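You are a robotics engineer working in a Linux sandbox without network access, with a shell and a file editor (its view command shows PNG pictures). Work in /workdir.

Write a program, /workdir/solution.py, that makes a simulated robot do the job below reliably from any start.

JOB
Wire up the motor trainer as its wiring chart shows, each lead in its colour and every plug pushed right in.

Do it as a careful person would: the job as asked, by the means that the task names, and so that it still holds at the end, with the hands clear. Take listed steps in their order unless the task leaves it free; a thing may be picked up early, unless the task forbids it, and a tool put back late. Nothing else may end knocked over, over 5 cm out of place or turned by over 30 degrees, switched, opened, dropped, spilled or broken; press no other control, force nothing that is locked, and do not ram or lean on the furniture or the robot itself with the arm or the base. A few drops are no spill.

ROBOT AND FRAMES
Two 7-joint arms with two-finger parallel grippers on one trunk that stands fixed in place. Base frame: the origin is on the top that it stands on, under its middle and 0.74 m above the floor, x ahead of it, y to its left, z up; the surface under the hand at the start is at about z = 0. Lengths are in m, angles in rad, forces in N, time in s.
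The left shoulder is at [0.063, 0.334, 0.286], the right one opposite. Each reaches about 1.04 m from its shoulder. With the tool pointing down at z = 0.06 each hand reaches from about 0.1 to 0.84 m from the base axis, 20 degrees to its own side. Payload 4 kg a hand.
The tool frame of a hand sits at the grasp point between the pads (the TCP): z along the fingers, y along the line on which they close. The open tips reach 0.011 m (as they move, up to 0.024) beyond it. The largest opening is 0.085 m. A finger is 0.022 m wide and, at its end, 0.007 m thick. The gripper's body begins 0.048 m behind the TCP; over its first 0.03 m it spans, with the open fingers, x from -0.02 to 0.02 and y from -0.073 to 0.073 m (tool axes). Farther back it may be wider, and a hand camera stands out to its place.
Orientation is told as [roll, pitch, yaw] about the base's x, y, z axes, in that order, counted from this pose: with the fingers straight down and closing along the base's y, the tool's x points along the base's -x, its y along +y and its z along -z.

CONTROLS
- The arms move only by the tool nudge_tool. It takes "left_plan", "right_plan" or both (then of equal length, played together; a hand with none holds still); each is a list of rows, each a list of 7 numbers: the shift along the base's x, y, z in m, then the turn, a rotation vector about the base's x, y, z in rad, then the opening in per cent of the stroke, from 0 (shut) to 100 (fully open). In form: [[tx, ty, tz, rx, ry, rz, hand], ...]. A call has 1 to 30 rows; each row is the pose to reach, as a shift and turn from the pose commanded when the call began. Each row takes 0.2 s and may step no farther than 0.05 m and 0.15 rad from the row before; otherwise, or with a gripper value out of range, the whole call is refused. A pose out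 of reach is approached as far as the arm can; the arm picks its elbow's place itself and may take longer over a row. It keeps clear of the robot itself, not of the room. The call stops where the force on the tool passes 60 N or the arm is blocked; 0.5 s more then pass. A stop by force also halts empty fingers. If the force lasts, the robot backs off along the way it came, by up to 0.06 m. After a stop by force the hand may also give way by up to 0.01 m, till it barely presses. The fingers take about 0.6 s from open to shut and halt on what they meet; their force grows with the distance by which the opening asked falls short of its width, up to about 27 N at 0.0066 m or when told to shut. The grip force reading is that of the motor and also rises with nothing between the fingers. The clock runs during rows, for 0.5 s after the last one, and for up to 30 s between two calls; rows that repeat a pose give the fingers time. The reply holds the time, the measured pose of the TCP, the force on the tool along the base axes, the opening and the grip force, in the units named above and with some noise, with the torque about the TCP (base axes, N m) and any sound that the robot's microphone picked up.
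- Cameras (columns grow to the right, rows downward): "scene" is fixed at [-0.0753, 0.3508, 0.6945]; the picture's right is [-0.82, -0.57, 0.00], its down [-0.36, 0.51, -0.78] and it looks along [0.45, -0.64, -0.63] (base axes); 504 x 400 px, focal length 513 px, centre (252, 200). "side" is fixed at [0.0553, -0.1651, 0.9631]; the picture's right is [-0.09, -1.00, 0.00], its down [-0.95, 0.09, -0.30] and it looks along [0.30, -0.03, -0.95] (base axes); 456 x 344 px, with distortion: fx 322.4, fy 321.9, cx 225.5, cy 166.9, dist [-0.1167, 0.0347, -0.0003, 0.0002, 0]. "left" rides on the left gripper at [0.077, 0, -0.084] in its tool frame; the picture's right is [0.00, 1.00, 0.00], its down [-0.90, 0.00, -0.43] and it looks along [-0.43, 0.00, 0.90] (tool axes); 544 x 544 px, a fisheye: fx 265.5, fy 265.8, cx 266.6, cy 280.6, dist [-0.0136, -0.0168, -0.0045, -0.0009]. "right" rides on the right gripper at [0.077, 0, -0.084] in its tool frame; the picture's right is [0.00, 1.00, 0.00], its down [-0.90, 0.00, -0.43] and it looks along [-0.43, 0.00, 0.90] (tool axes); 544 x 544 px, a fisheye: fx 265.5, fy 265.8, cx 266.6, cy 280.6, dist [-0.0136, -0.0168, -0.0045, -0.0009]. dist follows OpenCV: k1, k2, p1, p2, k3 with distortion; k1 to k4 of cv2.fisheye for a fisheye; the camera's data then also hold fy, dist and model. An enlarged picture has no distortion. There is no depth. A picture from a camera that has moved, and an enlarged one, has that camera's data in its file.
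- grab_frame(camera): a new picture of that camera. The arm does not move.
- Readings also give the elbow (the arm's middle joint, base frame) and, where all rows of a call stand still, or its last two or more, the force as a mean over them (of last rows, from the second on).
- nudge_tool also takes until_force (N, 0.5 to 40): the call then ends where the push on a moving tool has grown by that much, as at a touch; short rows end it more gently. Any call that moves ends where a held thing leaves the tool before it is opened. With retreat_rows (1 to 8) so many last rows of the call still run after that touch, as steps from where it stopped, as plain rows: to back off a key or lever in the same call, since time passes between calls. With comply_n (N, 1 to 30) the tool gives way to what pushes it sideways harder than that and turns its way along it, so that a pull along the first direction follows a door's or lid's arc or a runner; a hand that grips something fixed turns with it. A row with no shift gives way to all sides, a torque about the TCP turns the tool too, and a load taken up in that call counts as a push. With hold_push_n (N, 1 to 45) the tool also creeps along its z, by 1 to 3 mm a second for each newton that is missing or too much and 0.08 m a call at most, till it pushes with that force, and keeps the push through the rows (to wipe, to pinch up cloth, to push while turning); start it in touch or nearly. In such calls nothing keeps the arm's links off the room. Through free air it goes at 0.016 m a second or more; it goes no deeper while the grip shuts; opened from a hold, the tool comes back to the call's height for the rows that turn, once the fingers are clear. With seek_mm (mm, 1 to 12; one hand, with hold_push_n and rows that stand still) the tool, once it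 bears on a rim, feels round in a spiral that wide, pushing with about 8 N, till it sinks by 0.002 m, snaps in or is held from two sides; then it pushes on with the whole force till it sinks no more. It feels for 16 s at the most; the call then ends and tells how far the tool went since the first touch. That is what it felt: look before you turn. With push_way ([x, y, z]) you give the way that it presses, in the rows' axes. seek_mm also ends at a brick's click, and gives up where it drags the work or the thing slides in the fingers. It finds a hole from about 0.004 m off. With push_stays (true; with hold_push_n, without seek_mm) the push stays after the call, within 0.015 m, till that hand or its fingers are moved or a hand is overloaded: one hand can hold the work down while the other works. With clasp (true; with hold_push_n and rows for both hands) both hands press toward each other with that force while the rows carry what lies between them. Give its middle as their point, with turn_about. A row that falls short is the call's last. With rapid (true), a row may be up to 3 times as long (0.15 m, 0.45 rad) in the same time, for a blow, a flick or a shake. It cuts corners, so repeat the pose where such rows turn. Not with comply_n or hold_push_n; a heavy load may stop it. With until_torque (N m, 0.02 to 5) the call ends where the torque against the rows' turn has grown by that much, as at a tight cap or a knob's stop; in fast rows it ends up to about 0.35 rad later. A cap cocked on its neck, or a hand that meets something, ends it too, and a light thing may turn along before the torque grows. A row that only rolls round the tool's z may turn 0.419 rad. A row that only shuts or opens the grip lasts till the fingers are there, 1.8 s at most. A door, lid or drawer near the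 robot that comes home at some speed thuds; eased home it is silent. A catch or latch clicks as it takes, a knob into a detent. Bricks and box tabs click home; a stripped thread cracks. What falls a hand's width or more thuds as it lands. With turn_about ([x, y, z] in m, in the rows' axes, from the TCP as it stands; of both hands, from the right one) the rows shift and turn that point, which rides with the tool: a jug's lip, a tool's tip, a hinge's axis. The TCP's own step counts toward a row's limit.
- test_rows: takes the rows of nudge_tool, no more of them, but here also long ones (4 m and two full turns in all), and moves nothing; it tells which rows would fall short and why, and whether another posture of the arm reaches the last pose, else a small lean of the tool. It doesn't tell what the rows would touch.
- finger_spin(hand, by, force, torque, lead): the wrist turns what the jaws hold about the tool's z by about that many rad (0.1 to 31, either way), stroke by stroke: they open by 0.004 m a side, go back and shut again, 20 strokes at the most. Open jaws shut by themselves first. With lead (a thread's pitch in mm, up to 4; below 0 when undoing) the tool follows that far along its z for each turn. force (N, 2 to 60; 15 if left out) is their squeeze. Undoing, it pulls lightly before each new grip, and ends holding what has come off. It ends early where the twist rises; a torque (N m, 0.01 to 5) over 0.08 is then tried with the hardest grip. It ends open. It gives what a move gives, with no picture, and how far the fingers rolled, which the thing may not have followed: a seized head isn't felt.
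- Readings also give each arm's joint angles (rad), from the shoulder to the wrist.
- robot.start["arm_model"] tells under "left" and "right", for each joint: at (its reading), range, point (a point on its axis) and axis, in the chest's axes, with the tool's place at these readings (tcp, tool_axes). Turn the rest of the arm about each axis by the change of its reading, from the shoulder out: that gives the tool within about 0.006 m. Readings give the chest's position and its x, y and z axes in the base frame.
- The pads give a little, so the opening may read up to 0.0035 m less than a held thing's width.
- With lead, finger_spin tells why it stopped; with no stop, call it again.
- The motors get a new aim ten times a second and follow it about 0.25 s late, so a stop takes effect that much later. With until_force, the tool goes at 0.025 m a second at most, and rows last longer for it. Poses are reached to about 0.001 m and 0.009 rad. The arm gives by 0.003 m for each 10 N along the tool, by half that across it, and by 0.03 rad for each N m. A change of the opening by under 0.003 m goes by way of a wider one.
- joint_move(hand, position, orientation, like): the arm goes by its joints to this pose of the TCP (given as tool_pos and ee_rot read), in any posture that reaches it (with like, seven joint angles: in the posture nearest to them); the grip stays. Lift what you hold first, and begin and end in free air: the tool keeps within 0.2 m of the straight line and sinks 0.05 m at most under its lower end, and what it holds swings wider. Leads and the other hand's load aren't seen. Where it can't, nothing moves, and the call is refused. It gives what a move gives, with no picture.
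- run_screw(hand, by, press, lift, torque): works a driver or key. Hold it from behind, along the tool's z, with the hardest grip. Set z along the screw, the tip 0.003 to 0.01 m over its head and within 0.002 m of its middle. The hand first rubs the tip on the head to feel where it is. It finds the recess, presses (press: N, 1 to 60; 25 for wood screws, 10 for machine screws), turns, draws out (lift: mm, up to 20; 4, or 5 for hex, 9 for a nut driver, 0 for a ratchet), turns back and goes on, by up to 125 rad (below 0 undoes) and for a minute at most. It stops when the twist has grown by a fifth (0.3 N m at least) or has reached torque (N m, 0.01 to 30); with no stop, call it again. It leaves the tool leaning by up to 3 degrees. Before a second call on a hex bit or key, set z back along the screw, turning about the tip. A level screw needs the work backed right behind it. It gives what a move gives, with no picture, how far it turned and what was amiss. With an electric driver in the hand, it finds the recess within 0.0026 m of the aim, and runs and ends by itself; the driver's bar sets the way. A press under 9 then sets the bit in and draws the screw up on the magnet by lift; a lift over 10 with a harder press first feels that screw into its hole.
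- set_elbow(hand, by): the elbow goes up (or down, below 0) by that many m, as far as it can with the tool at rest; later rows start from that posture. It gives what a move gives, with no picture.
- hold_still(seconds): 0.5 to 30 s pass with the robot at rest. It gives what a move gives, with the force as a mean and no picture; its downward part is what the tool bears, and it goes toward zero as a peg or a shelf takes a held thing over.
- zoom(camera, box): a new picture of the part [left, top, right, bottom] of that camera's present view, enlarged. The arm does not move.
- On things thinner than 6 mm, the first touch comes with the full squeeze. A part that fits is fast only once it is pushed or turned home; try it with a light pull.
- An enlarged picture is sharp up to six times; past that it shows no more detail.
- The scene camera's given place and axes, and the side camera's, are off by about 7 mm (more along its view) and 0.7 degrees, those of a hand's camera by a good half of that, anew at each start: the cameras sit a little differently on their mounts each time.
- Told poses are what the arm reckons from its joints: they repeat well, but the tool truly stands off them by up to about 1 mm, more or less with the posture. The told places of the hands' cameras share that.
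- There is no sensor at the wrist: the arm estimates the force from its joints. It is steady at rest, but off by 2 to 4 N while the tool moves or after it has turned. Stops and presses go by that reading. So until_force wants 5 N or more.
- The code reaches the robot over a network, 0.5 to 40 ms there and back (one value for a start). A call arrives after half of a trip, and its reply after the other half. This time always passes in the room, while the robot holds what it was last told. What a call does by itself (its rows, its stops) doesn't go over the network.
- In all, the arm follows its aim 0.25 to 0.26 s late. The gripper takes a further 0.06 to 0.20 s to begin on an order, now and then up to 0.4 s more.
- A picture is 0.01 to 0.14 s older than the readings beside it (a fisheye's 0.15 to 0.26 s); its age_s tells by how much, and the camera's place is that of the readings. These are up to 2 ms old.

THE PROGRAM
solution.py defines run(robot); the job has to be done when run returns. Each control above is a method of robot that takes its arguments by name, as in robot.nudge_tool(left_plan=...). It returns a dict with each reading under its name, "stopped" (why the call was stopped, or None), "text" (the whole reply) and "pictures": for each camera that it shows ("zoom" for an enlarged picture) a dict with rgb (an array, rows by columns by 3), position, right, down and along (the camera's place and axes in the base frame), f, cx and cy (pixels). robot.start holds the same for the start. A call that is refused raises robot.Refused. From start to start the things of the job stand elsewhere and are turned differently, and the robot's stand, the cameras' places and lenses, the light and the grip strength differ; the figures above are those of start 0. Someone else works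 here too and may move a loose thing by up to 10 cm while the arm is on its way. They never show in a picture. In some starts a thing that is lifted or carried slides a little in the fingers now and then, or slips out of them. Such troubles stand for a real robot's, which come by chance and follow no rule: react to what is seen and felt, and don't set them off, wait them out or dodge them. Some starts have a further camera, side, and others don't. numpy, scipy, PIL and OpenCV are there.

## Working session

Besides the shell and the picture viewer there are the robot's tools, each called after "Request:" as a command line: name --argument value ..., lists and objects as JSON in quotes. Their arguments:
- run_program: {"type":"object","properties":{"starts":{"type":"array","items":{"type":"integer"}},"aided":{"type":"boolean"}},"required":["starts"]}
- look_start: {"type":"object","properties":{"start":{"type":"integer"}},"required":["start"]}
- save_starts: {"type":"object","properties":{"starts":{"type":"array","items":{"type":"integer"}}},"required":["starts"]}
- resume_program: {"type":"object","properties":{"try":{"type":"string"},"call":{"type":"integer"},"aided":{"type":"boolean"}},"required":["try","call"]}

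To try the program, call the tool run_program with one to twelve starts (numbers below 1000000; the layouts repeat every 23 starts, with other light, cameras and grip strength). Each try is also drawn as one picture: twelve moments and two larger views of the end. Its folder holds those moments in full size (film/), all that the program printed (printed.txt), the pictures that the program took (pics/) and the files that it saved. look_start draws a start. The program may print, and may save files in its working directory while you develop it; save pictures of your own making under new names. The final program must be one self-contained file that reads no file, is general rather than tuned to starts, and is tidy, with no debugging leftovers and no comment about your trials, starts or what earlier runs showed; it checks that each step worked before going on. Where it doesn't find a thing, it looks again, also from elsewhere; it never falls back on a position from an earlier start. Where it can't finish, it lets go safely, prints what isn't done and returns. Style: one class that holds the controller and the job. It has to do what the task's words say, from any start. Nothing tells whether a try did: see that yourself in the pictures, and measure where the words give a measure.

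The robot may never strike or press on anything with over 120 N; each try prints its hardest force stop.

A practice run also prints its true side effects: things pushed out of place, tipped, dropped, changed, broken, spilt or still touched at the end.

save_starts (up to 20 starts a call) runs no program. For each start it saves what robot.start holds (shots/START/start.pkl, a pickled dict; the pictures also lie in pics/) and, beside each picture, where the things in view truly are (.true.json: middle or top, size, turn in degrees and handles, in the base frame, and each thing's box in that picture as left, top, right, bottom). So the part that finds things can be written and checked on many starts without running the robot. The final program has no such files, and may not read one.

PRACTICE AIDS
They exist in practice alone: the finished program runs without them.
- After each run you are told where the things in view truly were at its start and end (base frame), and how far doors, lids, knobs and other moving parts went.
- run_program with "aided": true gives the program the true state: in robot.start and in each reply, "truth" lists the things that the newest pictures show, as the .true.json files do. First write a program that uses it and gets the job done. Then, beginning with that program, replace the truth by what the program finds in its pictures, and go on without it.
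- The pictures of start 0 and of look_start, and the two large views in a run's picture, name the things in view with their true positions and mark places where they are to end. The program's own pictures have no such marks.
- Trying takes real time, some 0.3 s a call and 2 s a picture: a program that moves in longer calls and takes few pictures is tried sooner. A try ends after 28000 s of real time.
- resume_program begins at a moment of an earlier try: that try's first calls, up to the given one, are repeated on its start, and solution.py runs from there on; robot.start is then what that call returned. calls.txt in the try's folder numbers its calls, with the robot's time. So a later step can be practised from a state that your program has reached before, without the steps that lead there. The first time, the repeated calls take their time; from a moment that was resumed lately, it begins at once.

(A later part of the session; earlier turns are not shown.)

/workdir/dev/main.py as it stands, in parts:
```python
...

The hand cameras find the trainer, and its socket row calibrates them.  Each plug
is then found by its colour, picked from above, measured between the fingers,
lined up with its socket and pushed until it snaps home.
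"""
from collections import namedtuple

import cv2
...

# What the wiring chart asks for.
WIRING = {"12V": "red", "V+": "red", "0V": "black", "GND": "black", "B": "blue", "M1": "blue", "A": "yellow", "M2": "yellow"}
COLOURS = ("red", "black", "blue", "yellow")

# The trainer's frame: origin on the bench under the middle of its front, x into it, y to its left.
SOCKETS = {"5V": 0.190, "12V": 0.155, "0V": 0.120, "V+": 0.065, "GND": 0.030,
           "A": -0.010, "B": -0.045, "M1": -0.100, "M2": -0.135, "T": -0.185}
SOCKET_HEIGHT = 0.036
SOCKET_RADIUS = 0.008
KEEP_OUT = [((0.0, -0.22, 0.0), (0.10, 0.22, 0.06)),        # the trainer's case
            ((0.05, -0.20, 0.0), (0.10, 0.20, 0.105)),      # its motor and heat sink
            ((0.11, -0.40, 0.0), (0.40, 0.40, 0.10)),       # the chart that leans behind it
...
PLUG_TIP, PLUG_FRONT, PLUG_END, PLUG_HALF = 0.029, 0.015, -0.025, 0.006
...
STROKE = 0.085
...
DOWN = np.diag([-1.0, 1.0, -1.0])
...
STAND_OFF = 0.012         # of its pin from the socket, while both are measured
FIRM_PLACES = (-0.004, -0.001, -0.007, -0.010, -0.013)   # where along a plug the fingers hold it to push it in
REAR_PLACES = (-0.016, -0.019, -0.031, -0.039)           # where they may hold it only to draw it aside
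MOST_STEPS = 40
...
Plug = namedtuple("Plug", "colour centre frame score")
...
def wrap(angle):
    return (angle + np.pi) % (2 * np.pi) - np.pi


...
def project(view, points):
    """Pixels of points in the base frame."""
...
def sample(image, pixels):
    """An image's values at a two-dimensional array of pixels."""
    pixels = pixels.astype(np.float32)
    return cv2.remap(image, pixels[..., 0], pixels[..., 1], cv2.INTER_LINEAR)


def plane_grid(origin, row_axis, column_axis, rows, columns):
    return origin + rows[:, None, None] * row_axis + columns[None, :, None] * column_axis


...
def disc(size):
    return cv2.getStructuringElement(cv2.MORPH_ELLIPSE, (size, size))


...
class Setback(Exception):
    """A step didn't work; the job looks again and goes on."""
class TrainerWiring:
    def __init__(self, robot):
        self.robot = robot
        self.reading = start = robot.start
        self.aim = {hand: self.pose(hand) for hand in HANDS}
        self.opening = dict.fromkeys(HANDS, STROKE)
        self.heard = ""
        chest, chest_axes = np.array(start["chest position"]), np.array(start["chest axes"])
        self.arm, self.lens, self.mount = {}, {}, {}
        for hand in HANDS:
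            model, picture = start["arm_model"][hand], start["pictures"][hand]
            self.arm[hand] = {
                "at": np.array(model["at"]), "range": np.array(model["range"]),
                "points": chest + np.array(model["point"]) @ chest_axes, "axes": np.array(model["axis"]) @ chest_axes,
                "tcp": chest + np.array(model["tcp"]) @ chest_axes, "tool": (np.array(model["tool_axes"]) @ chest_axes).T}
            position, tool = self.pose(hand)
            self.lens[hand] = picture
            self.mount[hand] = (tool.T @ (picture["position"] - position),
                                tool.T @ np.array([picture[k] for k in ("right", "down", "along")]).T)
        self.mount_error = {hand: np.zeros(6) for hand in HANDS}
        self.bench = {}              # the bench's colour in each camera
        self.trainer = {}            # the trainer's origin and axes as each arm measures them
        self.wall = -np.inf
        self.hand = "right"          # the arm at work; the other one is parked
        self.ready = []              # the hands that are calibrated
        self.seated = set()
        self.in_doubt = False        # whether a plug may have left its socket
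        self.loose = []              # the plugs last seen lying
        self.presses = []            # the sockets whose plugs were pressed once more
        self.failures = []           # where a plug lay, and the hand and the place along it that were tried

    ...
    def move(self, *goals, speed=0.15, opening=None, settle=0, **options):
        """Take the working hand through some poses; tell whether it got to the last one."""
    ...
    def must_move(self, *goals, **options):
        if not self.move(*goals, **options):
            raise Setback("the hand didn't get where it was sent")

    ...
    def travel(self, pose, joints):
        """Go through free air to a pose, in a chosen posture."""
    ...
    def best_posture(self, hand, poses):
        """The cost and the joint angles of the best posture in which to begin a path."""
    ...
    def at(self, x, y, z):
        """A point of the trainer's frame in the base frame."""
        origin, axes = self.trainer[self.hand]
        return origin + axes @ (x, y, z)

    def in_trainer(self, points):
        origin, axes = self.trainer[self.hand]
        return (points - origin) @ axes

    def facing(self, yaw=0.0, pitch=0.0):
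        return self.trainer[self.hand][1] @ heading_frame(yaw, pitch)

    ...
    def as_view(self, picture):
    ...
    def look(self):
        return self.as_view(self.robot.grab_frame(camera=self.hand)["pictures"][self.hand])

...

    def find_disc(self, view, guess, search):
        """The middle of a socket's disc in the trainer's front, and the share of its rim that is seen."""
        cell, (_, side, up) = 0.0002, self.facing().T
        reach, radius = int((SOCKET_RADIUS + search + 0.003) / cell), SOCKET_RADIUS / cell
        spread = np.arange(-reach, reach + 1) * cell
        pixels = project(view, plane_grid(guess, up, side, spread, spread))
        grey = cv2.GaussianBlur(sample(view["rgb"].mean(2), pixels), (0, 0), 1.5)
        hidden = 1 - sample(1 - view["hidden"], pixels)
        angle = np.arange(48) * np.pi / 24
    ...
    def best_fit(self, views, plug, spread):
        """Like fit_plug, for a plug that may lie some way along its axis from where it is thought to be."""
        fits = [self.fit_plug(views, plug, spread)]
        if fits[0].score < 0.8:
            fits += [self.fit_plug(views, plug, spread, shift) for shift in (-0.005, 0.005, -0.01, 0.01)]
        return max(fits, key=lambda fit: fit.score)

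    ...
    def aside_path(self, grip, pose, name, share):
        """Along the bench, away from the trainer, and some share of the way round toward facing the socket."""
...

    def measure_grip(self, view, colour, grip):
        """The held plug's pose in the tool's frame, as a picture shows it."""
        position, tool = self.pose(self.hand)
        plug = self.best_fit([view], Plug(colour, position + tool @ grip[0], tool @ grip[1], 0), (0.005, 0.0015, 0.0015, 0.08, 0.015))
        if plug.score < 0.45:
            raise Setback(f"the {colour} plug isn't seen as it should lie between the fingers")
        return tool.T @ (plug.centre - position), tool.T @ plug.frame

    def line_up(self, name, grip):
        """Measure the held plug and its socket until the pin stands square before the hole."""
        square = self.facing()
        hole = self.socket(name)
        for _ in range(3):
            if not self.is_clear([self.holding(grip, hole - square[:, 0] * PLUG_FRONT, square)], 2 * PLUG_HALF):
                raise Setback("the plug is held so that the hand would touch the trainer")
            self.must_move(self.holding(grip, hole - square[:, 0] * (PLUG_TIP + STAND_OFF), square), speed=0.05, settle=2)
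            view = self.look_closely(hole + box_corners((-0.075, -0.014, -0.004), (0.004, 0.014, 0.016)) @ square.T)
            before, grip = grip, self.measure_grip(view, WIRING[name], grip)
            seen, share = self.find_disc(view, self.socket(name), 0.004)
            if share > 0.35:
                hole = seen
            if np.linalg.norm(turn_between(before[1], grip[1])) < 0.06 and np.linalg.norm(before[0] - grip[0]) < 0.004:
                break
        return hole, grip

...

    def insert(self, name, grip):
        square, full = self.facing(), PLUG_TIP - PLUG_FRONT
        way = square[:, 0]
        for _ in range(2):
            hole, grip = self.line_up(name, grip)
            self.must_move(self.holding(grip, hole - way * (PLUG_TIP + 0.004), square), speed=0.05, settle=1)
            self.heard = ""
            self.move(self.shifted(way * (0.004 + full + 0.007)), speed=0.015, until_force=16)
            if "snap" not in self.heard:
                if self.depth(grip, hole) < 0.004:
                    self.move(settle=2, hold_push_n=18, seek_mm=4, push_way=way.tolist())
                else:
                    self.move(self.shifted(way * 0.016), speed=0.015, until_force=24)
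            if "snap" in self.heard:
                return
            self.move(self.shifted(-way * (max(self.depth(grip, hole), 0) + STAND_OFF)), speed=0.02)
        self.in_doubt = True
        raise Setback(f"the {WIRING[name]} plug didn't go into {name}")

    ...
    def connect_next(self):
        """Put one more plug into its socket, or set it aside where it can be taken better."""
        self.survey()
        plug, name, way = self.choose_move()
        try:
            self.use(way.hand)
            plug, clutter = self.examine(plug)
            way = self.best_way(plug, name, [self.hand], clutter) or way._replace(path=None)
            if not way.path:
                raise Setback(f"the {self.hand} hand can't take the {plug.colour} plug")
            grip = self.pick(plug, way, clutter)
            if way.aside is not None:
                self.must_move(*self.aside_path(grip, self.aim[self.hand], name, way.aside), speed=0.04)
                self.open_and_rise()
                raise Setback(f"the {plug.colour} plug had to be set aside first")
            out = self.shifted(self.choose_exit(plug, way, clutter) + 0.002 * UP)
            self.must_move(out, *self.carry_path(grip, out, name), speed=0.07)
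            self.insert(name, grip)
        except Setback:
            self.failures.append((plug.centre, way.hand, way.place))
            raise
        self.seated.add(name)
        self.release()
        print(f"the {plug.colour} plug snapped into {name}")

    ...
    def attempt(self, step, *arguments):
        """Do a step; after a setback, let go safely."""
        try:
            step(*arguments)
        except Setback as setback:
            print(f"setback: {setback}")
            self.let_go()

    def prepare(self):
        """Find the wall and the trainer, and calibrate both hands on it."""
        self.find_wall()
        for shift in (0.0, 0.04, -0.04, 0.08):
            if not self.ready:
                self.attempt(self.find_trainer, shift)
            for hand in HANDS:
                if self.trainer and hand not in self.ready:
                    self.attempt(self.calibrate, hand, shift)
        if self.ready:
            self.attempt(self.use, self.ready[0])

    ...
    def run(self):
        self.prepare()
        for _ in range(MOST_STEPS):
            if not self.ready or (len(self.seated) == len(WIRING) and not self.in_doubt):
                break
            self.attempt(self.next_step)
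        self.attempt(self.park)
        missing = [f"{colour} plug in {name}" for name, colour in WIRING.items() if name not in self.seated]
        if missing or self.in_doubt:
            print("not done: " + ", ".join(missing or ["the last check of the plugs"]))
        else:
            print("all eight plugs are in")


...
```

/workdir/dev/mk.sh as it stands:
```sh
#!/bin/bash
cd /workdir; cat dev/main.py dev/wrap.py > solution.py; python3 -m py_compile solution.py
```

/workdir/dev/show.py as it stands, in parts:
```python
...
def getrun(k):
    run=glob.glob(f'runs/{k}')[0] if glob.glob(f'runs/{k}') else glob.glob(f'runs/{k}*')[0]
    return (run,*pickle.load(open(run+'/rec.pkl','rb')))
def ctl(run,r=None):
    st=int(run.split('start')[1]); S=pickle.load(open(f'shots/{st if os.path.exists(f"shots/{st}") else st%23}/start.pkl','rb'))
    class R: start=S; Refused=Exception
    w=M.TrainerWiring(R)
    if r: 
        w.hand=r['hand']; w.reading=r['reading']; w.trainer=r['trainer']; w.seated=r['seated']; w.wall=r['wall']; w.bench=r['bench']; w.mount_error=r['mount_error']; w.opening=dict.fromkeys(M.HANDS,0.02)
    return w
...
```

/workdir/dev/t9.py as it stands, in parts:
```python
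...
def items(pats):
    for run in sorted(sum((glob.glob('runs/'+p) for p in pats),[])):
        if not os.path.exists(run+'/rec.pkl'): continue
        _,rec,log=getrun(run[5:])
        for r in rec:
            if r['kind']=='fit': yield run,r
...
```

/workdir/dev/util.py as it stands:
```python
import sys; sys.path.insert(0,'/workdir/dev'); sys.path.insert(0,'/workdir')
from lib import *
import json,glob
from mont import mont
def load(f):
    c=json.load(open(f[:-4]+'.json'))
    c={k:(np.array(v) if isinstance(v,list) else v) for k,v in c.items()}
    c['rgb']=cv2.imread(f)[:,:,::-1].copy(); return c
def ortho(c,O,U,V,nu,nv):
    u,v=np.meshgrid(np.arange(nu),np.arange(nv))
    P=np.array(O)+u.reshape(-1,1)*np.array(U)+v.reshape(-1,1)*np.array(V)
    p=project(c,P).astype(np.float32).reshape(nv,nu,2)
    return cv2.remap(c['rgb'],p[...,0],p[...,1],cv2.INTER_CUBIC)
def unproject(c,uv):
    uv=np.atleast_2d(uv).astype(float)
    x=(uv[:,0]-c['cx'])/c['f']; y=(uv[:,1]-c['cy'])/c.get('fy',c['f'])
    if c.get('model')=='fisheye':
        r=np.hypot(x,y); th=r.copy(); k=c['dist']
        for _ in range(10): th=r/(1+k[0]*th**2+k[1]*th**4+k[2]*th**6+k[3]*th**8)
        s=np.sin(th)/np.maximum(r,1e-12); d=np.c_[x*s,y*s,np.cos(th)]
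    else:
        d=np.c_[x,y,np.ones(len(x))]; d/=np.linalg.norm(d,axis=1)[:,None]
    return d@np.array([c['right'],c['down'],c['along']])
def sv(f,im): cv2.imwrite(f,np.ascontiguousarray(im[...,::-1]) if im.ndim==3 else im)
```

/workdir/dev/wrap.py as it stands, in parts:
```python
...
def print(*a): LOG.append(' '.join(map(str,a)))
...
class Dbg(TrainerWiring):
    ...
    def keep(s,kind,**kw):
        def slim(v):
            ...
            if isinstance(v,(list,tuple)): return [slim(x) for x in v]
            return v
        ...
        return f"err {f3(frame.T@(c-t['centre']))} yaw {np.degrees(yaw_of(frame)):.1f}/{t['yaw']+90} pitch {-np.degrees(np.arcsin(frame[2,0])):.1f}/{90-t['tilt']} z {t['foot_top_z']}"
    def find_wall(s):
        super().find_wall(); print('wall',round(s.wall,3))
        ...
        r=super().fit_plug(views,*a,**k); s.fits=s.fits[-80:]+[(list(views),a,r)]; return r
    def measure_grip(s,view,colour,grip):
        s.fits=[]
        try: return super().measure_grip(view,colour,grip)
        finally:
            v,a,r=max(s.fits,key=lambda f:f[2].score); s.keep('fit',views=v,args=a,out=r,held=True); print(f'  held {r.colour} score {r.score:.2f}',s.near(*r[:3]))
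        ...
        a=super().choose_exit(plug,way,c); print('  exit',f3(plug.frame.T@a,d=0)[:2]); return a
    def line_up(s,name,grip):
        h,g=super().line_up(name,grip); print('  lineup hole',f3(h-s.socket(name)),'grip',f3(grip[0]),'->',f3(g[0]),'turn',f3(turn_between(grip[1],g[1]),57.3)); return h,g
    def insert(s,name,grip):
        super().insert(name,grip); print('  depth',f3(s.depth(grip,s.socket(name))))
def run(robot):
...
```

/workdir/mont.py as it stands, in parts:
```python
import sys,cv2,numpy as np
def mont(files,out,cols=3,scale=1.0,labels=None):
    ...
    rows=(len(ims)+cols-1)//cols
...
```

View /workdir/v/a.png

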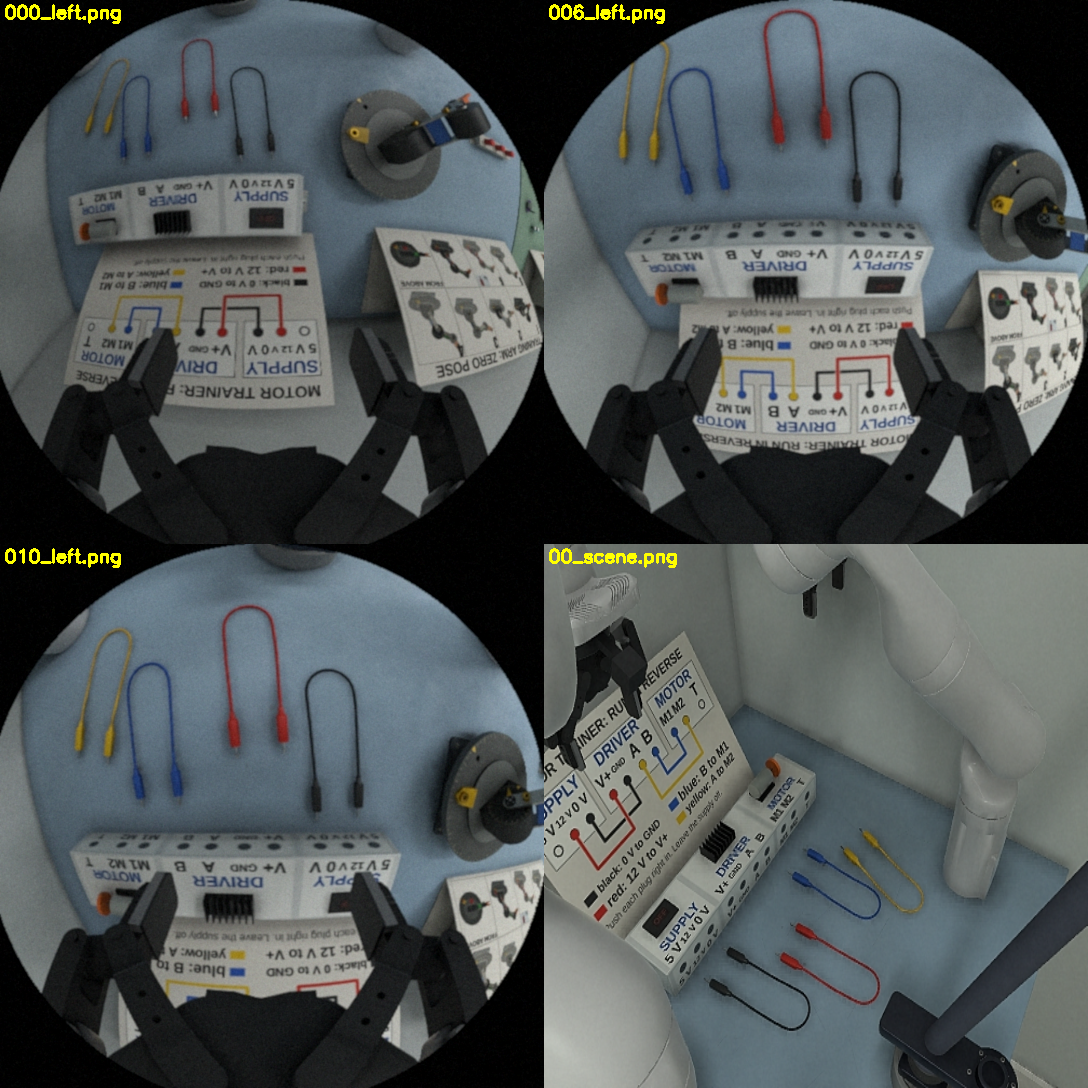

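```bash
cd /workdir; rm -f v/a.png; python3 - <<'E'
import sys,json; sys.path.insert(0,'dev')
from util import *
C=[]
for s in range(23):
    T={}
    for f in glob.glob(f'shots/{s}/pics/*.true.json'):
        d=json.load(open(f)); d=d if isinstance(d,list) else d.get('things',d)
        for t in d: T[t['name']]=t
    if s==0: print(T['wiring chart'],list(T))
    c=T['wiring chart']; tr=[t for n,t in T.items() if 'turntable' in n]
    C.append((s,np.round(np.array(c['centre'])-np.array(tr[0]['centre'])*[1,1,0]+[-0.07,0.379,0],3).tolist() if tr else None,c['yaw']))
print(C)
ims=[]
for tilt in (0.4,0.5):
  for p in ('runs/014_start5/pics/000_left.png','runs/014_start5/pics/006_left.png'):
    c=load(p); up=np.array([np.sin(tilt),0,np.cos(tilt)]); O=np.array([0.598,-0.056,0.133])+up*0.17+np.array([0,0.27,0])
    ims.append(ortho(c,O,[0,-0.001,0],-up*0.001,540,340)[...,::-1])
mont(ims,'v/a.png',2,1,['']*4)
E
```

```text
{'name': 'wiring chart', 'centre': [0.647, -0.145, 0.133], 'size': [0.42, 0.183, 0.265], 'yaw': -90.0, 'tilt': 0, 'foot_top_z': [0.0, 0.265], 'box': [37, 268, 299, 439]} ['black lead', 'black plug', 'red lead', 'red plug', 'blue lead', 'blue plug', 'yellow lead', 'yellow plug', 'blue upper arm', 'training arm turntable', 'green forearm', 'wiring chart']
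[(0, [0.202, 0.0, 0.133], -90.0), (1, [0.202, 0.0, 0.133], -90.0), (2, [0.195, 0.125, 0.133], -89.0), (3, [0.202, 0.0, 0.133], -90.0), (4, [0.199, 0.002, 0.133], -88.0), (5, [0.203, 0.039, 0.133], -89.0), (6, [0.202, 0.0, 0.133], -90.0), (7, [0.202, 0.0, 0.133], -90.0), (8, None, -90.0), (9, [0.202, 0.0, 0.133], -90.0), (10, [0.199, -0.004, 0.133], -92.0), (11, [0.202, 0.0, 0.133], -90.0), (12, [0.204, -0.004, 0.133], -90.0), (13, [0.204, 0.009, 0.133], -89.0), (14, [0.194, -0.004, 0.133], -90.0), (15, [0.209, -0.012, 0.133], -90.0), (16, [0.202, 0.0, 0.133], -90.0), (17, [0.202, 0.0, 0.133], -90.0), (18, [0.202, 0.0, 0.133], -90.0), (19, [0.202, 0.003, 0.133], -89.0), (20, [0.202, 0.0, 0.133], -90.0), (21, [0.203, 0.024, 0.133], -88.0), (22, None, -89.0)]
```

View /workdir/v/a.png

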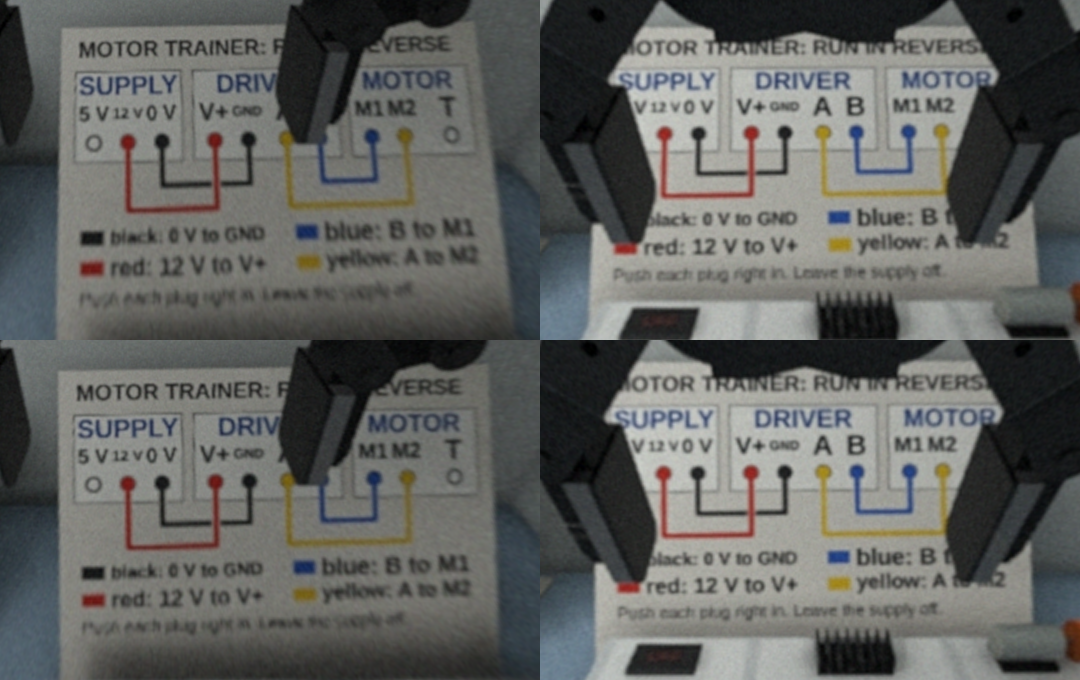

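```bash
cd /workdir; python3 - <<'E'
s=open('dev/main.py').read()
def rep(a,b,n=1):
    global s
    assert s.count(a)==n,(s.count(a),a)
    s=s.replace(a,b)
rep('''The hand cameras find the trainer, and its socket row calibrates them.  Each plug
is then found by its colour, picked from above, measured between the fingers,
lined up with its socket and pushed until it snaps home.
"""
from collections import namedtuple
''','''The hand cameras find the trainer and read its chart, and the socket row calibrates
them.  Each plug is then found by its colour, picked from above, measured between
the fingers, lined up with its socket and pushed until it snaps home.
"""
from collections import namedtuple
from itertools import combinations
''')
rep('''# What the wiring chart asks for.
WIRING = {"12V": "red", "V+": "red", "0V": "black", "GND": "black", "B": "blue", "M1": "blue", "A": "yellow", "M2": "yellow"}
COLOURS = ("red", "black", "blue", "yellow")
''','''COLOURS = ("red", "black", "blue", "yellow")
INKS = np.array([(0.2, 0.69, 0.69), (0.58, 0.58, 0.58), (0.83, 0.53, 0.15), (0.08, 0.25, 0.96)])   # the light that each swallows
''')
rep('''SOCKET_RADIUS = 0.008
''','''SOCKET_RADIUS = 0.008
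CHART_MIDDLE, CHART_LEAN = (0.2, 0.0, 0.133), 0.6
''')
rep('''        self.wall = -np.inf
''','''        self.wall = -np.inf
        self.wiring = {}             # the colour that the chart gives each socket
''')
rep('''    def find_disc(self''','''    def find_dots(self, view):
        """The places, as leftward and upward lengths on the sheet, and the colours of the chart's filled terminals."""
        cell, (_, side, up) = 0.001, self.facing(0, CHART_LEAN).T
        rows, columns = np.arange(-0.07, 0.13, cell), np.arange(-0.42, 0.42, cell)
        pixels = project(view, plane_grid(self.at(*CHART_MIDDLE), up, side, rows, columns))
        level = cv2.GaussianBlur(np.log(sample(view["rgb"], pixels) + 6), (0, 0), 1)
        ink = cv2.morphologyEx(level, cv2.MORPH_BLACKHAT, np.ones((31, 31)))
        solid = cv2.erode(ink.max(2), disc(9))
        peaks = (solid > 0.6) & (solid == cv2.dilate(solid, disc(21)))
        return [(np.array([columns[column], rows[row]]), COLOURS[(INKS @ ink[row, column]).argmax()])
                for row, column in np.argwhere(peaks)]

    @staticmethod
    def match_terminals(dots):
        """Colours by socket for the most dots that stand in a row and are spaced like the sockets."""
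        places, offsets, best = np.array([place for place, _ in dots]), np.array(list(SOCKETS.values())), {}
        for first, last in combinations(sorted(places, key=lambda place: -place[0]), 2):
            for a, b in combinations(offsets, 2):
                step = (first - last) / (a - b)
                if a - b > 0.2 and 0.7 < step[0] < 1.3 and abs(step[1]) < 0.2:
                    misses = np.linalg.norm(last + (offsets[:, None, None] - b) * step - places, axis=2)
                    match = {name: dots[miss.argmin()][1] for name, miss in zip(SOCKETS, misses) if miss.min() < 0.006}
                    best = max(best, match, key=len)
        return best

    def read_chart(self, shift):
        """Read which colour goes to which socket; two views have to agree."""
        readings = []
        for x, y in ((0.06, 0.03), (0.04, -0.03), (0.02, 0.12), (0.02, -0.1), (-0.04, 0.0)):
            pose = self.at(x, y + shift, 0.31), self.facing(0, -0.7) @ DOWN
            joints = self.best_posture(self.hand, [pose])[1]
            if joints is None:
                continue
            self.travel(pose, joints)
            self.move(opening=STROKE, settle=1)
            wiring = self.match_terminals(self.find_dots(self.look()))
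            if sorted(wiring.values()) == sorted(2 * COLOURS):
                if wiring in readings:
                    self.wiring = wiring
                    print("the chart shows: " + ", ".join(f"{colour} in {name}" for name, colour in wiring.items()))
                    return
                readings.append(wiring)
        raise Setback("the chart couldn't be read")

    def find_disc(self''')
s=s.replace('WIRING','self.wiring')
rep('''            if not self.ready:
                self.attempt(self.find_trainer, shift)
''','''            if not self.ready:
                self.attempt(self.find_trainer, shift)
            if self.trainer and not self.wiring:
                self.attempt(self.read_chart, shift)
''')
rep('"""Find the wall and the trainer, and calibrate both hands on it."""','"""Find the wall and the trainer, read the chart, and calibrate both hands on the sockets."""')
rep('''            if not self.ready or (len(self.seated) == len(self.wiring) and not self.in_doubt):
''','''            if not self.ready or not self.wiring or (len(self.seated) == len(self.wiring) and not self.in_doubt):
''')
rep('''        if missing or self.in_doubt:
''','''        if not self.wiring:
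            print("not done: all the wiring, since the chart wasn't read")
        elif missing or self.in_doubt:
''')
# front places, gentle set-down, conditional prior
rep('''REAR_PLACES = (-0.016, -0.019, -0.031, -0.039)           # where they may hold it only to draw it aside''','''END_PLACES = (0.005, 0.01, -0.016, -0.019, -0.031, -0.039)   # where they may hold it only to draw it aside''')
rep('''FIRM_PLACES = (-0.004, -0.001, -0.007, -0.010, -0.013)   # where''','''FIRM_PLACES = (-0.004, -0.001, -0.007, -0.010, -0.013)       # where''')
rep('REAR_PLACES','END_PLACES')
rep('''                self.must_move(*self.aside_path(grip, self.aim[self.hand], name, way.aside), speed=0.04)
''','''                *path, down = self.aside_path(grip, self.aim[self.hand], name, way.aside)
                self.must_move(*path, speed=0.04)
                self.move(down, speed=0.025, until_force=6)
''')
rep('''    def measure_grip(self, view, colour, grip):
        """The held plug's pose in the tool's frame, as a picture shows it."""
        position, tool = self.pose(self.hand)
        plug = self.best_fit([view], Plug(colour, position + tool @ grip[0], tool @ grip[1], 0), (0.005, 0.0015, 0.0015, 0.08, 0.015))
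''','''    def measure_grip(self, view, colour, grip, height_known):
        """The held plug's pose in the tool's frame, as a picture shows it.

        One picture hardly tells a shift along the plug from one in height, so the better known of the two is trusted.
        """
        position, tool = self.pose(self.hand)
        spread = (0.005, 0.0015, 0.0015, 0.08, 0.015) if height_known else (0.0015, 0.0015, 0.003, 0.08, 0.015)
        plug = self.best_fit([view], Plug(colour, position + tool @ grip[0], tool @ grip[1], 0), spread)
''')
rep('def line_up(self, name, grip):','def line_up(self, name, grip, height_known):')
rep('self.measure_grip(view, self.wiring[name], grip)','self.measure_grip(view, self.wiring[name], grip, height_known)')
rep('''    def insert(self, name, grip):
''','''    def insert(self, name, grip, height_known):
        """Push the held plug in until it snaps; if it meets the rim, feel for the hole."""
''')
rep('''        for _ in range(2):
            hole, grip = self.line_up(name, grip)''','''        for again in (False, True):
            hole, grip = self.line_up(name, grip, height_known or again)''')
rep('self.insert(name, grip)\n','self.insert(name, grip, self.in_trainer(plug.centre)[2] < PLUG_HALF + 0.001)\n')
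open('dev/main.py','w').write(s)
w=open('dev/wrap.py').read()
w=w.replace('def measure_grip(s,view,colour,grip)','def measure_grip(s,view,colour,grip,*k)').replace('super().measure_grip(view,colour,grip)','super().measure_grip(view,colour,grip,*k)')
w=w.replace('def line_up(s,name,grip)','def line_up(s,name,grip,*k)').replace('super().line_up(name,grip)','super().line_up(name,grip,*k)')
w=w.replace('def insert(s,name,grip)','def insert(s,name,grip,*k)').replace('super().insert(name,grip)','super().insert(name,grip,*k)')
w=w.replace("    def find_wall(s):","""    def find_dots(s,view):
        d=super().find_dots(view); s.keep('dots',view={**view,'tone':np.log(view['rgb']+6)}); print('  dots',len(d),s.match_terminals(d)); return d
    def find_wall(s):""")
open('dev/wrap.py','w').write(w)
sh=open('dev/show.py').read()
sh=sh.replace("    w=M.TrainerWiring(R)\n","    w=M.TrainerWiring(R); w.wiring={'12V':'red','V+':'red','0V':'black','GND':'black','B':'blue','M1':'blue','A':'yellow','M2':'yellow'}\n")
open('dev/show.py','w').write(sh)
E
bash dev/mk.sh; cat > dev/t17.py <<'E'
from show import *
import time
for run in sorted(glob.glob('runs/014*')):
    run,rec,log=getrun(run[5:]); w=ctl(run,rec[0]); w.hand='left'; L={n:r for n,_,_,r in log}
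    w.reading=L[4]; v=w.as_view(load(run+'/pics/006_left.png')); t=time.time(); d=w.find_dots(v); print(run,len(d),w.match_terminals(d),round(time.time()-t,2))
E
python3 dev/t17.py
```

```text
runs/014_start1 23 {'12V': 'black', 'A': 'red', 'B': 'black', 'M1': 'red', 'M2': 'black'} 0.08
runs/014_start14 27 {'12V': 'red', '0V': 'black', 'V+': 'red', 'GND': 'black', 'A': 'yellow', 'B': 'blue', 'M1': 'blue'} 0.09
runs/014_start15 51 {'12V': 'black', 'A': 'red', 'B': 'black', 'M1': 'red', 'M2': 'black'} 0.21
runs/014_start3 33 {'12V': 'red', '0V': 'black', 'V+': 'red', 'GND': 'black', 'A': 'yellow', 'M2': 'black'} 0.08
runs/014_start4 35 {'12V': 'red', '0V': 'black', 'V+': 'red', 'GND': 'black', 'A': 'yellow', 'T': 'black'} 0.13
runs/014_start5 25 {'12V': 'red', '0V': 'black', 'V+': 'red', 'GND': 'black', 'A': 'yellow', 'B': 'blue', 'M1': 'blue', 'M2': 'yellow'} 0.08
runs/014_start6 42 {'12V': 'red', '0V': 'black', 'V+': 'red', 'GND': 'black', 'A': 'yellow', 'B': 'blue', 'M1': 'blue', 'M2': 'yellow'} 0.14
```

```bash
cd /workdir; python3 - <<'E'
s=open('dev/main.py').read()
a='''        solid = cv2.erode(ink.max(2), disc(9))
'''
assert a in s
s=s.replace(a,'''        solid = cv2.erode(ink.max(2) * sample(1 - view["hidden"], pixels), disc(9))
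''')
open('dev/main.py','w').write(s)
E
bash dev/mk.sh
```

```text
(no output)
```

Request:
run_program --starts '[17,18,19,20,21,22,117]' --aided true

```text
start 17: the program ran to its end; ended at 384 s after 244 calls; force stops 0; side effects: none; picture: runs/015_start17/film.png
truly, at the start (base frame, m): black lead middle [0.242, 0.067, 0.003]; black plug middle [0.341, 0.084, 0.006], turned -96.0 degrees; black plug middle [0.335, 0.03, 0.006], turned -96.0 degrees; red lead middle [0.252, -0.063, 0.004]; red plug middle [0.344, -0.021, 0.006], turned -76.0 degrees; red plug middle [0.351, -0.074, 0.006], turned -82.0 degrees; blue lead middle [0.245, -0.128, 0.003]; blue plug middle [0.345, -0.121, 0.006], turned -101.0 degrees; blue plug middle [0.334, -0.174, 0.006], turned -101.0 degrees; yellow lead middle [0.292, -0.264, 0.003]; yellow plug middle [0.388, -0.293, 0.006], turned -122.0 degrees; yellow plug middle [0.36, -0.339, 0.006], turned -122.0 degrees; wiring chart middle [0.647, -0.095, 0.133], turned -90.0 degrees; training arm turntable middle [0.375, 0.284, 0.079], turned to 40.0 degrees (shut -60.0, open 60.0); blue upper arm middle [0.348, 0.317, 0.131], turned to 43.0 degrees (shut 30.0, open 120.0); green forearm middle [0.317, 0.354, 0.163], turned to -96.0 degrees (shut -105.0, open 20.0)
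truly, at the end (base frame, m): black lead middle [0.339, -0.011, 0.021]; black plug middle [0.432, 0.025, 0.036], turned -90.0 degrees; black plug middle [0.432, -0.065, 0.036], turned -90.0 degrees; red lead middle [0.34, 0.003, 0.02]; red plug middle [0.432, 0.06, 0.036], turned -90.0 degrees; red plug middle [0.432, -0.03, 0.036], turned -90.0 degrees; blue lead middle [0.337, -0.168, 0.02]; blue plug middle [0.432, -0.14, 0.036], turned -90.0 degrees; blue plug middle [0.432, -0.195, 0.036], turned -90.0 degrees; yellow lead middle [0.34, -0.168, 0.023]; yellow plug middle [0.432, -0.105, 0.036], turned -90.0 degrees; yellow plug middle [0.432, -0.23, 0.036], turned -90.0 degrees
truly, parts that move: training arm turntable turns from -60 (shut) to 60 (open) degrees: 40 at the start, 40 to 40 on the way, 40 at the end; blue upper arm turns from 30 (shut) to 120 (open) degrees: 43 at the start, 43 to 43 on the way, 43 at the end; green forearm turns from -105 (shut) to 20 (open) degrees: -96 at the start, -96 to -96 on the way, -96 at the end; orange claw turns from -80 (shut) to 80 (open) degrees: 45 at the start, 45 to 45 on the way, 45 at the end
all eight plugs are in | seeks 0 pops 0 refused 0

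start 18: the program ran to its end; ended at 388 s after 260 calls; force stops 0; side effects: none; picture: runs/015_start18/film.png
truly, at the start (base frame, m): black lead middle [0.242, 0.06, 0.003]; black plug middle [0.33, 0.109, 0.006], turned -76.0 degrees; black plug middle [0.342, 0.057, 0.006], turned -76.0 degrees; red lead middle [0.222, -0.081, 0.003]; red plug middle [0.308, -0.025, 0.006], turned -69.0 degrees; red plug middle [0.32, -0.075, 0.006], turned -71.0 degrees; blue lead middle [0.215, -0.16, 0.003]; blue plug middle [0.306, -0.124, 0.006], turned -83.0 degrees; blue plug middle [0.316, -0.171, 0.006], turned -86.0 degrees; yellow lead middle [0.209, -0.288, 0.003]; yellow plug middle [0.294, -0.235, 0.006], turned -74.0 degrees; yellow plug middle [0.31, -0.287, 0.006], turned -74.0 degrees; wiring chart middle [0.597, -0.095, 0.133], turned -90.0 degrees; blue upper arm middle [0.298, 0.317, 0.131], turned to 43.0 degrees (shut 30.0, open 120.0); training arm turntable middle [0.325, 0.284, 0.079], turned to 40.0 degrees (shut -60.0, open 60.0); green forearm middle [0.267, 0.354, 0.163], turned to -96.0 degrees (shut -105.0, open 20.0)
truly, at the end (base frame, m): black lead middle [0.288, -0.014, 0.022]; black plug middle [0.382, 0.025, 0.036], turned -90.0 degrees; black plug middle [0.382, -0.065, 0.036], turned -90.0 degrees; red lead middle [0.288, 0.014, 0.02]; red plug middle [0.382, 0.06, 0.036], turned -90.0 degrees; red plug middle [0.382, -0.03, 0.036], turned -90.0 degrees; blue lead middle [0.287, -0.168, 0.021]; blue plug middle [0.382, -0.14, 0.036], turned -90.0 degrees; blue plug middle [0.382, -0.195, 0.036], turned -90.0 degrees; yellow lead middle [0.291, -0.167, 0.019]; yellow plug middle [0.382, -0.105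, 0.036], turned -90.0 degrees; yellow plug middle [0.382, -0.23, 0.036], turned -90.0 degrees
truly, parts that move: blue upper arm turns from 30 (shut) to 120 (open) degrees: 43 at the start, 43 to 43 on the way, 43 at the end; training arm turntable turns from -60 (shut) to 60 (open) degrees: 40 at the start, 40 to 40 on the way, 40 at the end; green forearm turns from -105 (shut) to 20 (open) degrees: -96 at the start, -96 to -96 on the way, -96 at the end
setback: the red plug had to be set aside first
all eight plugs are in | seeks 0 pops 0 refused 0

start 19: the program ran to its end; ended at 340 s after 241 calls; force stops 0; side effects: none; picture: runs/015_start19/film.png
truly, at the start (base frame, m): black lead middle [0.233, 0.043, 0.003]; black plug middle [0.334, 0.048, 0.006], turned -103.0 degrees; black plug middle [0.322, -0.005, 0.006], turned -103.0 degrees; red lead middle [0.238, -0.042, 0.003]; red plug middle [0.337, -0.058, 0.006], turned -115.0 degrees; red plug middle [0.314, -0.107, 0.006], turned -115.0 degrees; blue lead middle [0.245, -0.17, 0.003]; blue plug middle [0.345, -0.169, 0.006], turned -105.0 degrees; blue plug middle [0.331, -0.221, 0.006], turned -105.0 degrees; yellow lead middle [0.235, -0.243, 0.003]; yellow plug middle [0.332, -0.268, 0.006], turned -120.0 degrees; yellow plug middle [0.305, -0.315, 0.006], turned -120.0 degrees; blue upper arm middle [0.348, 0.267, 0.131], turned to 43.0 degrees (shut 30.0, open 120.0); training arm turntable middle [0.375, 0.234, 0.079], turned to 40.0 degrees (shut -60.0, open 60.0); green forearm middle [0.317, 0.304, 0.163], turned to -96.0 degrees (shut -105.0, open 20.0); wiring chart middle [0.647, -0.142, 0.133], turned -89.0 degrees
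truly, at the end (base frame, m): black lead middle [0.347, -0.07, 0.022]; black plug middle [0.432, -0.115, 0.036], turned -90.0 degrees; black plug middle [0.432, -0.025, 0.036], turned -90.0 degrees; red lead middle [0.338, -0.035, 0.02]; red plug middle [0.432, 0.01, 0.036], turned -90.0 degrees; red plug middle [0.432, -0.08, 0.036], turned -90.0 degrees; blue lead middle [0.337, -0.217, 0.02]; blue plug middle [0.432, -0.19, 0.036], turned -90.0 degrees; blue plug middle [0.432, -0.245, 0.036], turned -90.0 degrees; yellow lead middle [0.34, -0.217, 0.023]; yellow plug middle [0.432, -0.155, 0.036], turned -90.0 degrees; yellow plug middle [0.432, -0.28, 0.036], turned -90.0 degrees
truly, parts that move: blue upper arm turns from 30 (shut) to 120 (open) degrees: 43 at the start, 43 to 43 on the way, 43 at the end; training arm turntable turns from -60 (shut) to 60 (open) degrees: 40 at the start, 40 to 40 on the way, 40 at the end; green forearm turns from -105 (shut) to 20 (open) degrees: -96 at the start, -96 to -96 on the way, -96 at the end; orange claw turns from -80 (shut) to 80 (open) degrees: 45 at the start, 45 to 45 on the way, 45 at the end
all eight plugs are in | seeks 0 pops 0 refused 0

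start 20: the program ran to its end; ended at 401 s after 258 calls; force stops 0; side effects: none; picture: runs/015_start20/film.png
truly, at the start (base frame, m): black lead middle [0.148, -0.009, 0.004]; black plug middle [0.24, 0.033, 0.006], turned -81.0 degrees; black plug middle [0.248, -0.021, 0.006], turned -81.0 degrees; red lead middle [0.23, -0.024, 0.003]; red plug middle [0.322, 0.018, 0.006], turned -81.0 degrees; red plug middle [0.33, -0.035, 0.006], turned -81.0 degrees; blue lead middle [0.241, -0.115, 0.003]; blue plug middle [0.34, -0.099, 0.006], turned -96.0 degrees; blue plug middle [0.334, -0.153, 0.006], turned -96.0 degrees; yellow lead middle [0.243, -0.308, 0.003]; yellow plug middle [0.338, -0.273, 0.006], turned -85.0 degrees; yellow plug middle [0.342, -0.327, 0.006], turned -85.0 degrees; wiring chart middle [0.597, -0.145, 0.133], turned -90.0 degrees; blue upper arm middle [0.298, 0.268, 0.131], turned to 43.0 degrees (shut 30.0, open 120.0); training arm turntable middle [0.325, 0.234, 0.079], turned to 40.0 degrees (shut -60.0, open 60.0); green forearm middle [0.267, 0.304, 0.163], turned to -96.0 degrees (shut -105.0, open 20.0)
truly, at the end (base frame, m): black lead middle [0.288, -0.07, 0.02]; black plug middle [0.382, -0.025, 0.036], turned -90.0 degrees; black plug middle [0.382, -0.115, 0.036], turned -90.0 degrees; red lead middle [0.289, -0.033, 0.02]; red plug middle [0.382, 0.01, 0.036], turned -90.0 degrees; red plug middle [0.382, -0.08, 0.036], turned -90.0 degrees; blue lead middle [0.287, -0.217, 0.021]; blue plug middle [0.382, -0.19, 0.036], turned -90.0 degrees; blue plug middle [0.382, -0.245, 0.036], turned -91.0 degrees; yellow lead middle [0.291, -0.217, 0.019]; yellow plug middle [0.382, -0.155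, 0.036], turned -90.0 degrees; yellow plug middle [0.382, -0.28, 0.036], turned -90.0 degrees
truly, parts that move: blue upper arm turns from 30 (shut) to 120 (open) degrees: 43 at the start, 43 to 43 on the way, 43 at the end; training arm turntable turns from -60 (shut) to 60 (open) degrees: 40 at the start, 40 to 40 on the way, 40 at the end; green forearm turns from -105 (shut) to 20 (open) degrees: -96 at the start, -96 to -96 on the way, -96 at the end; orange claw turns from -80 (shut) to 80 (open) degrees: 45 at the start, 45 to 45 on the way, 45 at the end
setback: the fingers don't hold the black plug alone
all eight plugs are in | seeks 0 pops 0 refused 0

start 21: the program ran to its end; ended at 369 s after 241 calls; force stops 0; side effects: none; picture: runs/015_start21/film.png
truly, at the start (base frame, m): black lead middle [0.247, 0.063, 0.003]; black plug middle [0.34, 0.101, 0.006], turned -83.0 degrees; black plug middle [0.346, 0.048, 0.006], turned -83.0 degrees; red lead middle [0.182, -0.095, 0.003]; red plug middle [0.281, -0.073, 0.006], turned -93.0 degrees; red plug middle [0.278, -0.127, 0.006], turned -93.0 degrees; blue lead middle [0.203, -0.189, 0.003]; blue plug middle [0.301, -0.169, 0.006], turned -94.0 degrees; blue plug middle [0.297, -0.222, 0.006], turned -94.0 degrees; yellow lead middle [0.214, -0.344, 0.003]; yellow plug middle [0.304, -0.3, 0.006], turned -79.0 degrees; yellow plug middle [0.314, -0.353, 0.006], turned -79.0 degrees; wiring chart middle [0.598, -0.121, 0.133], turned -88.0 degrees; blue upper arm middle [0.298, 0.267, 0.131], turned to 43.0 degrees (shut 30.0, open 120.0); training arm turntable middle [0.325, 0.234, 0.079], turned to 40.0 degrees (shut -60.0, open 60.0); green forearm middle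 [0.267, 0.304, 0.163], turned to -96.0 degrees (shut -105.0, open 20.0)
truly, at the end (base frame, m): black lead middle [0.288, -0.07, 0.02]; black plug middle [0.382, -0.025, 0.036], turned -90.0 degrees; black plug middle [0.382, -0.115, 0.036], turned -90.0 degrees; red lead middle [0.288, -0.035, 0.019]; red plug middle [0.382, 0.01, 0.036], turned -90.0 degrees; red plug middle [0.382, -0.08, 0.036], turned -90.0 degrees; blue lead middle [0.287, -0.218, 0.021]; blue plug middle [0.382, -0.19, 0.036], turned -90.0 degrees; blue plug middle [0.382, -0.245, 0.036], turned -90.0 degrees; yellow lead middle [0.291, -0.218, 0.019]; yellow plug middle [0.382, -0.155, 0.036], turned -90.0 degrees; yellow plug middle [0.382, -0.28, 0.036], turned -89.0 degrees
truly, parts that move: blue upper arm turns from 30 (shut) to 120 (open) degrees: 43 at the start, 43 to 43 on the way, 43 at the end; training arm turntable turns from -60 (shut) to 60 (open) degrees: 40 at the start, 40 to 40 on the way, 40 at the end; green forearm turns from -105 (shut) to 20 (open) degrees: -96 at the start, -96 to -96 on the way, -96 at the end; orange claw turns from -80 (shut) to 80 (open) degrees: 45 at the start, 45 to 45 on the way, 45 at the end
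all eight plugs are in | seeks 0 pops 0 refused 0

start 22: the program ran to its end; ended at 357 s after 240 calls; force stops 0; side effects: none; picture: runs/015_start22/film.png
truly, at the start (base frame, m): black lead middle [0.162, 0.055, 0.003]; black plug middle [0.261, 0.072, 0.006], turned -96.0 degrees; black plug middle [0.256, 0.018, 0.006], turned -96.0 degrees; red lead middle [0.19, -0.034, 0.003]; red plug middle [0.289, -0.017, 0.006], turned -96.0 degrees; red plug middle [0.284, -0.07, 0.006], turned -96.0 degrees; blue lead middle [0.118, -0.118, 0.003]; blue plug middle [0.214, -0.088, 0.006], turned -88.0 degrees; blue plug middle [0.215, -0.142, 0.006], turned -88.0 degrees; yellow lead middle [0.178, -0.176, 0.003]; yellow plug middle [0.282, -0.189, 0.006], turned -126.0 degrees; yellow plug middle [0.25, -0.233, 0.006], turned -126.0 degrees; wiring chart middle [0.55, -0.076, 0.133], turned -89.0 degrees
truly, at the end (base frame, m): black lead middle [0.239, -0.011, 0.021]; black plug middle [0.332, 0.025, 0.036], turned -90.0 degrees; black plug middle [0.332, -0.065, 0.036], turned -90.0 degrees; red lead middle [0.24, 0.002, 0.019]; red plug middle [0.332, 0.06, 0.036], turned -90.0 degrees; red plug middle [0.332, -0.03, 0.036], turned -90.0 degrees; blue lead middle [0.237, -0.168, 0.021]; blue plug middle [0.332, -0.14, 0.036], turned -90.0 degrees; blue plug middle [0.332, -0.195, 0.036], turned -90.0 degrees; yellow lead middle [0.243, -0.179, 0.019]; yellow plug middle [0.332, -0.105, 0.036], turned -90.0 degrees; yellow plug middle [0.332, -0.23, 0.036], turned -90.0 degrees
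truly, parts that move: training arm turntable turns from -60 (shut) to 60 (open) degrees: 40 at the start, 40 to 40 on the way, 40 at the end; blue upper arm turns from 30 (shut) to 120 (open) degrees: 43 at the start, 43 to 43 on the way, 43 at the end; green forearm turns from -105 (shut) to 20 (open) degrees: -96 at the start, -96 to -96 on the way, -96 at the end; orange claw turns from -80 (shut) to 80 (open) degrees: 45 at the start, 45 to 45 on the way, 45 at the end
all eight plugs are in | seeks 0 pops 0 refused 0

start 117: the program ran to its end; ended at 355 s after 236 calls; force stops 0; side effects: none; picture: runs/015_start117/film.png
truly, at the start (base frame, m): black lead middle [0.138, 0.041, 0.003]; black plug middle [0.231, 0.08, 0.006], turned -83.0 degrees; black plug middle [0.237, 0.026, 0.006], turned -83.0 degrees; red lead middle [0.134, -0.112, 0.003]; red plug middle [0.222, -0.067, 0.006], turned -74.0 degrees; red plug middle [0.232, -0.1, 0.006], turned -71.0 degrees; blue lead middle [0.151, -0.182, 0.003]; blue plug middle [0.249, -0.167, 0.006], turned -94.0 degrees; blue plug middle [0.245, -0.217, 0.006], turned -98.0 degrees; yellow lead middle [0.195, -0.313, 0.003]; yellow plug middle [0.295, -0.315, 0.006], turned -107.0 degrees; yellow plug middle [0.28, -0.367, 0.006], turned -107.0 degrees; wiring chart middle [0.54, -0.02, 0.133], turned -89.0 degrees
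truly, at the end (base frame, m): black lead middle [0.238, -0.07, 0.022]; black plug middle [0.332, -0.025, 0.036], turned -90.0 degrees; black plug middle [0.332, -0.115, 0.036], turned -90.0 degrees; red lead middle [0.238, -0.035, 0.02]; red plug middle [0.332, 0.01, 0.036], turned -90.0 degrees; red plug middle [0.332, -0.08, 0.036], turned -90.0 degrees; blue lead middle [0.237, -0.218, 0.02]; blue plug middle [0.332, -0.19, 0.036], turned -90.0 degrees; blue plug middle [0.332, -0.245, 0.036], turned -90.0 degrees; yellow lead middle [0.24, -0.217, 0.023]; yellow plug middle [0.332, -0.155, 0.036], turned -90.0 degrees; yellow plug middle [0.332, -0.28, 0.036], turned -90.0 degrees
truly, parts that move: training arm turntable turns from -60 (shut) to 60 (open) degrees: 40 at the start, 40 to 40 on the way, 40 at the end; blue upper arm turns from 30 (shut) to 120 (open) degrees: 43 at the start, 43 to 43 on the way, 43 at the end; green forearm turns from -105 (shut) to 20 (open) degrees: -96 at the start, -96 to -96 on the way, -96 at the end; orange claw turns from -80 (shut) to 80 (open) degrees: 45 at the start, 45 to 45 on the way, 45 at the end
all eight plugs are in | seeks 0 pops 0 refused 0
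```

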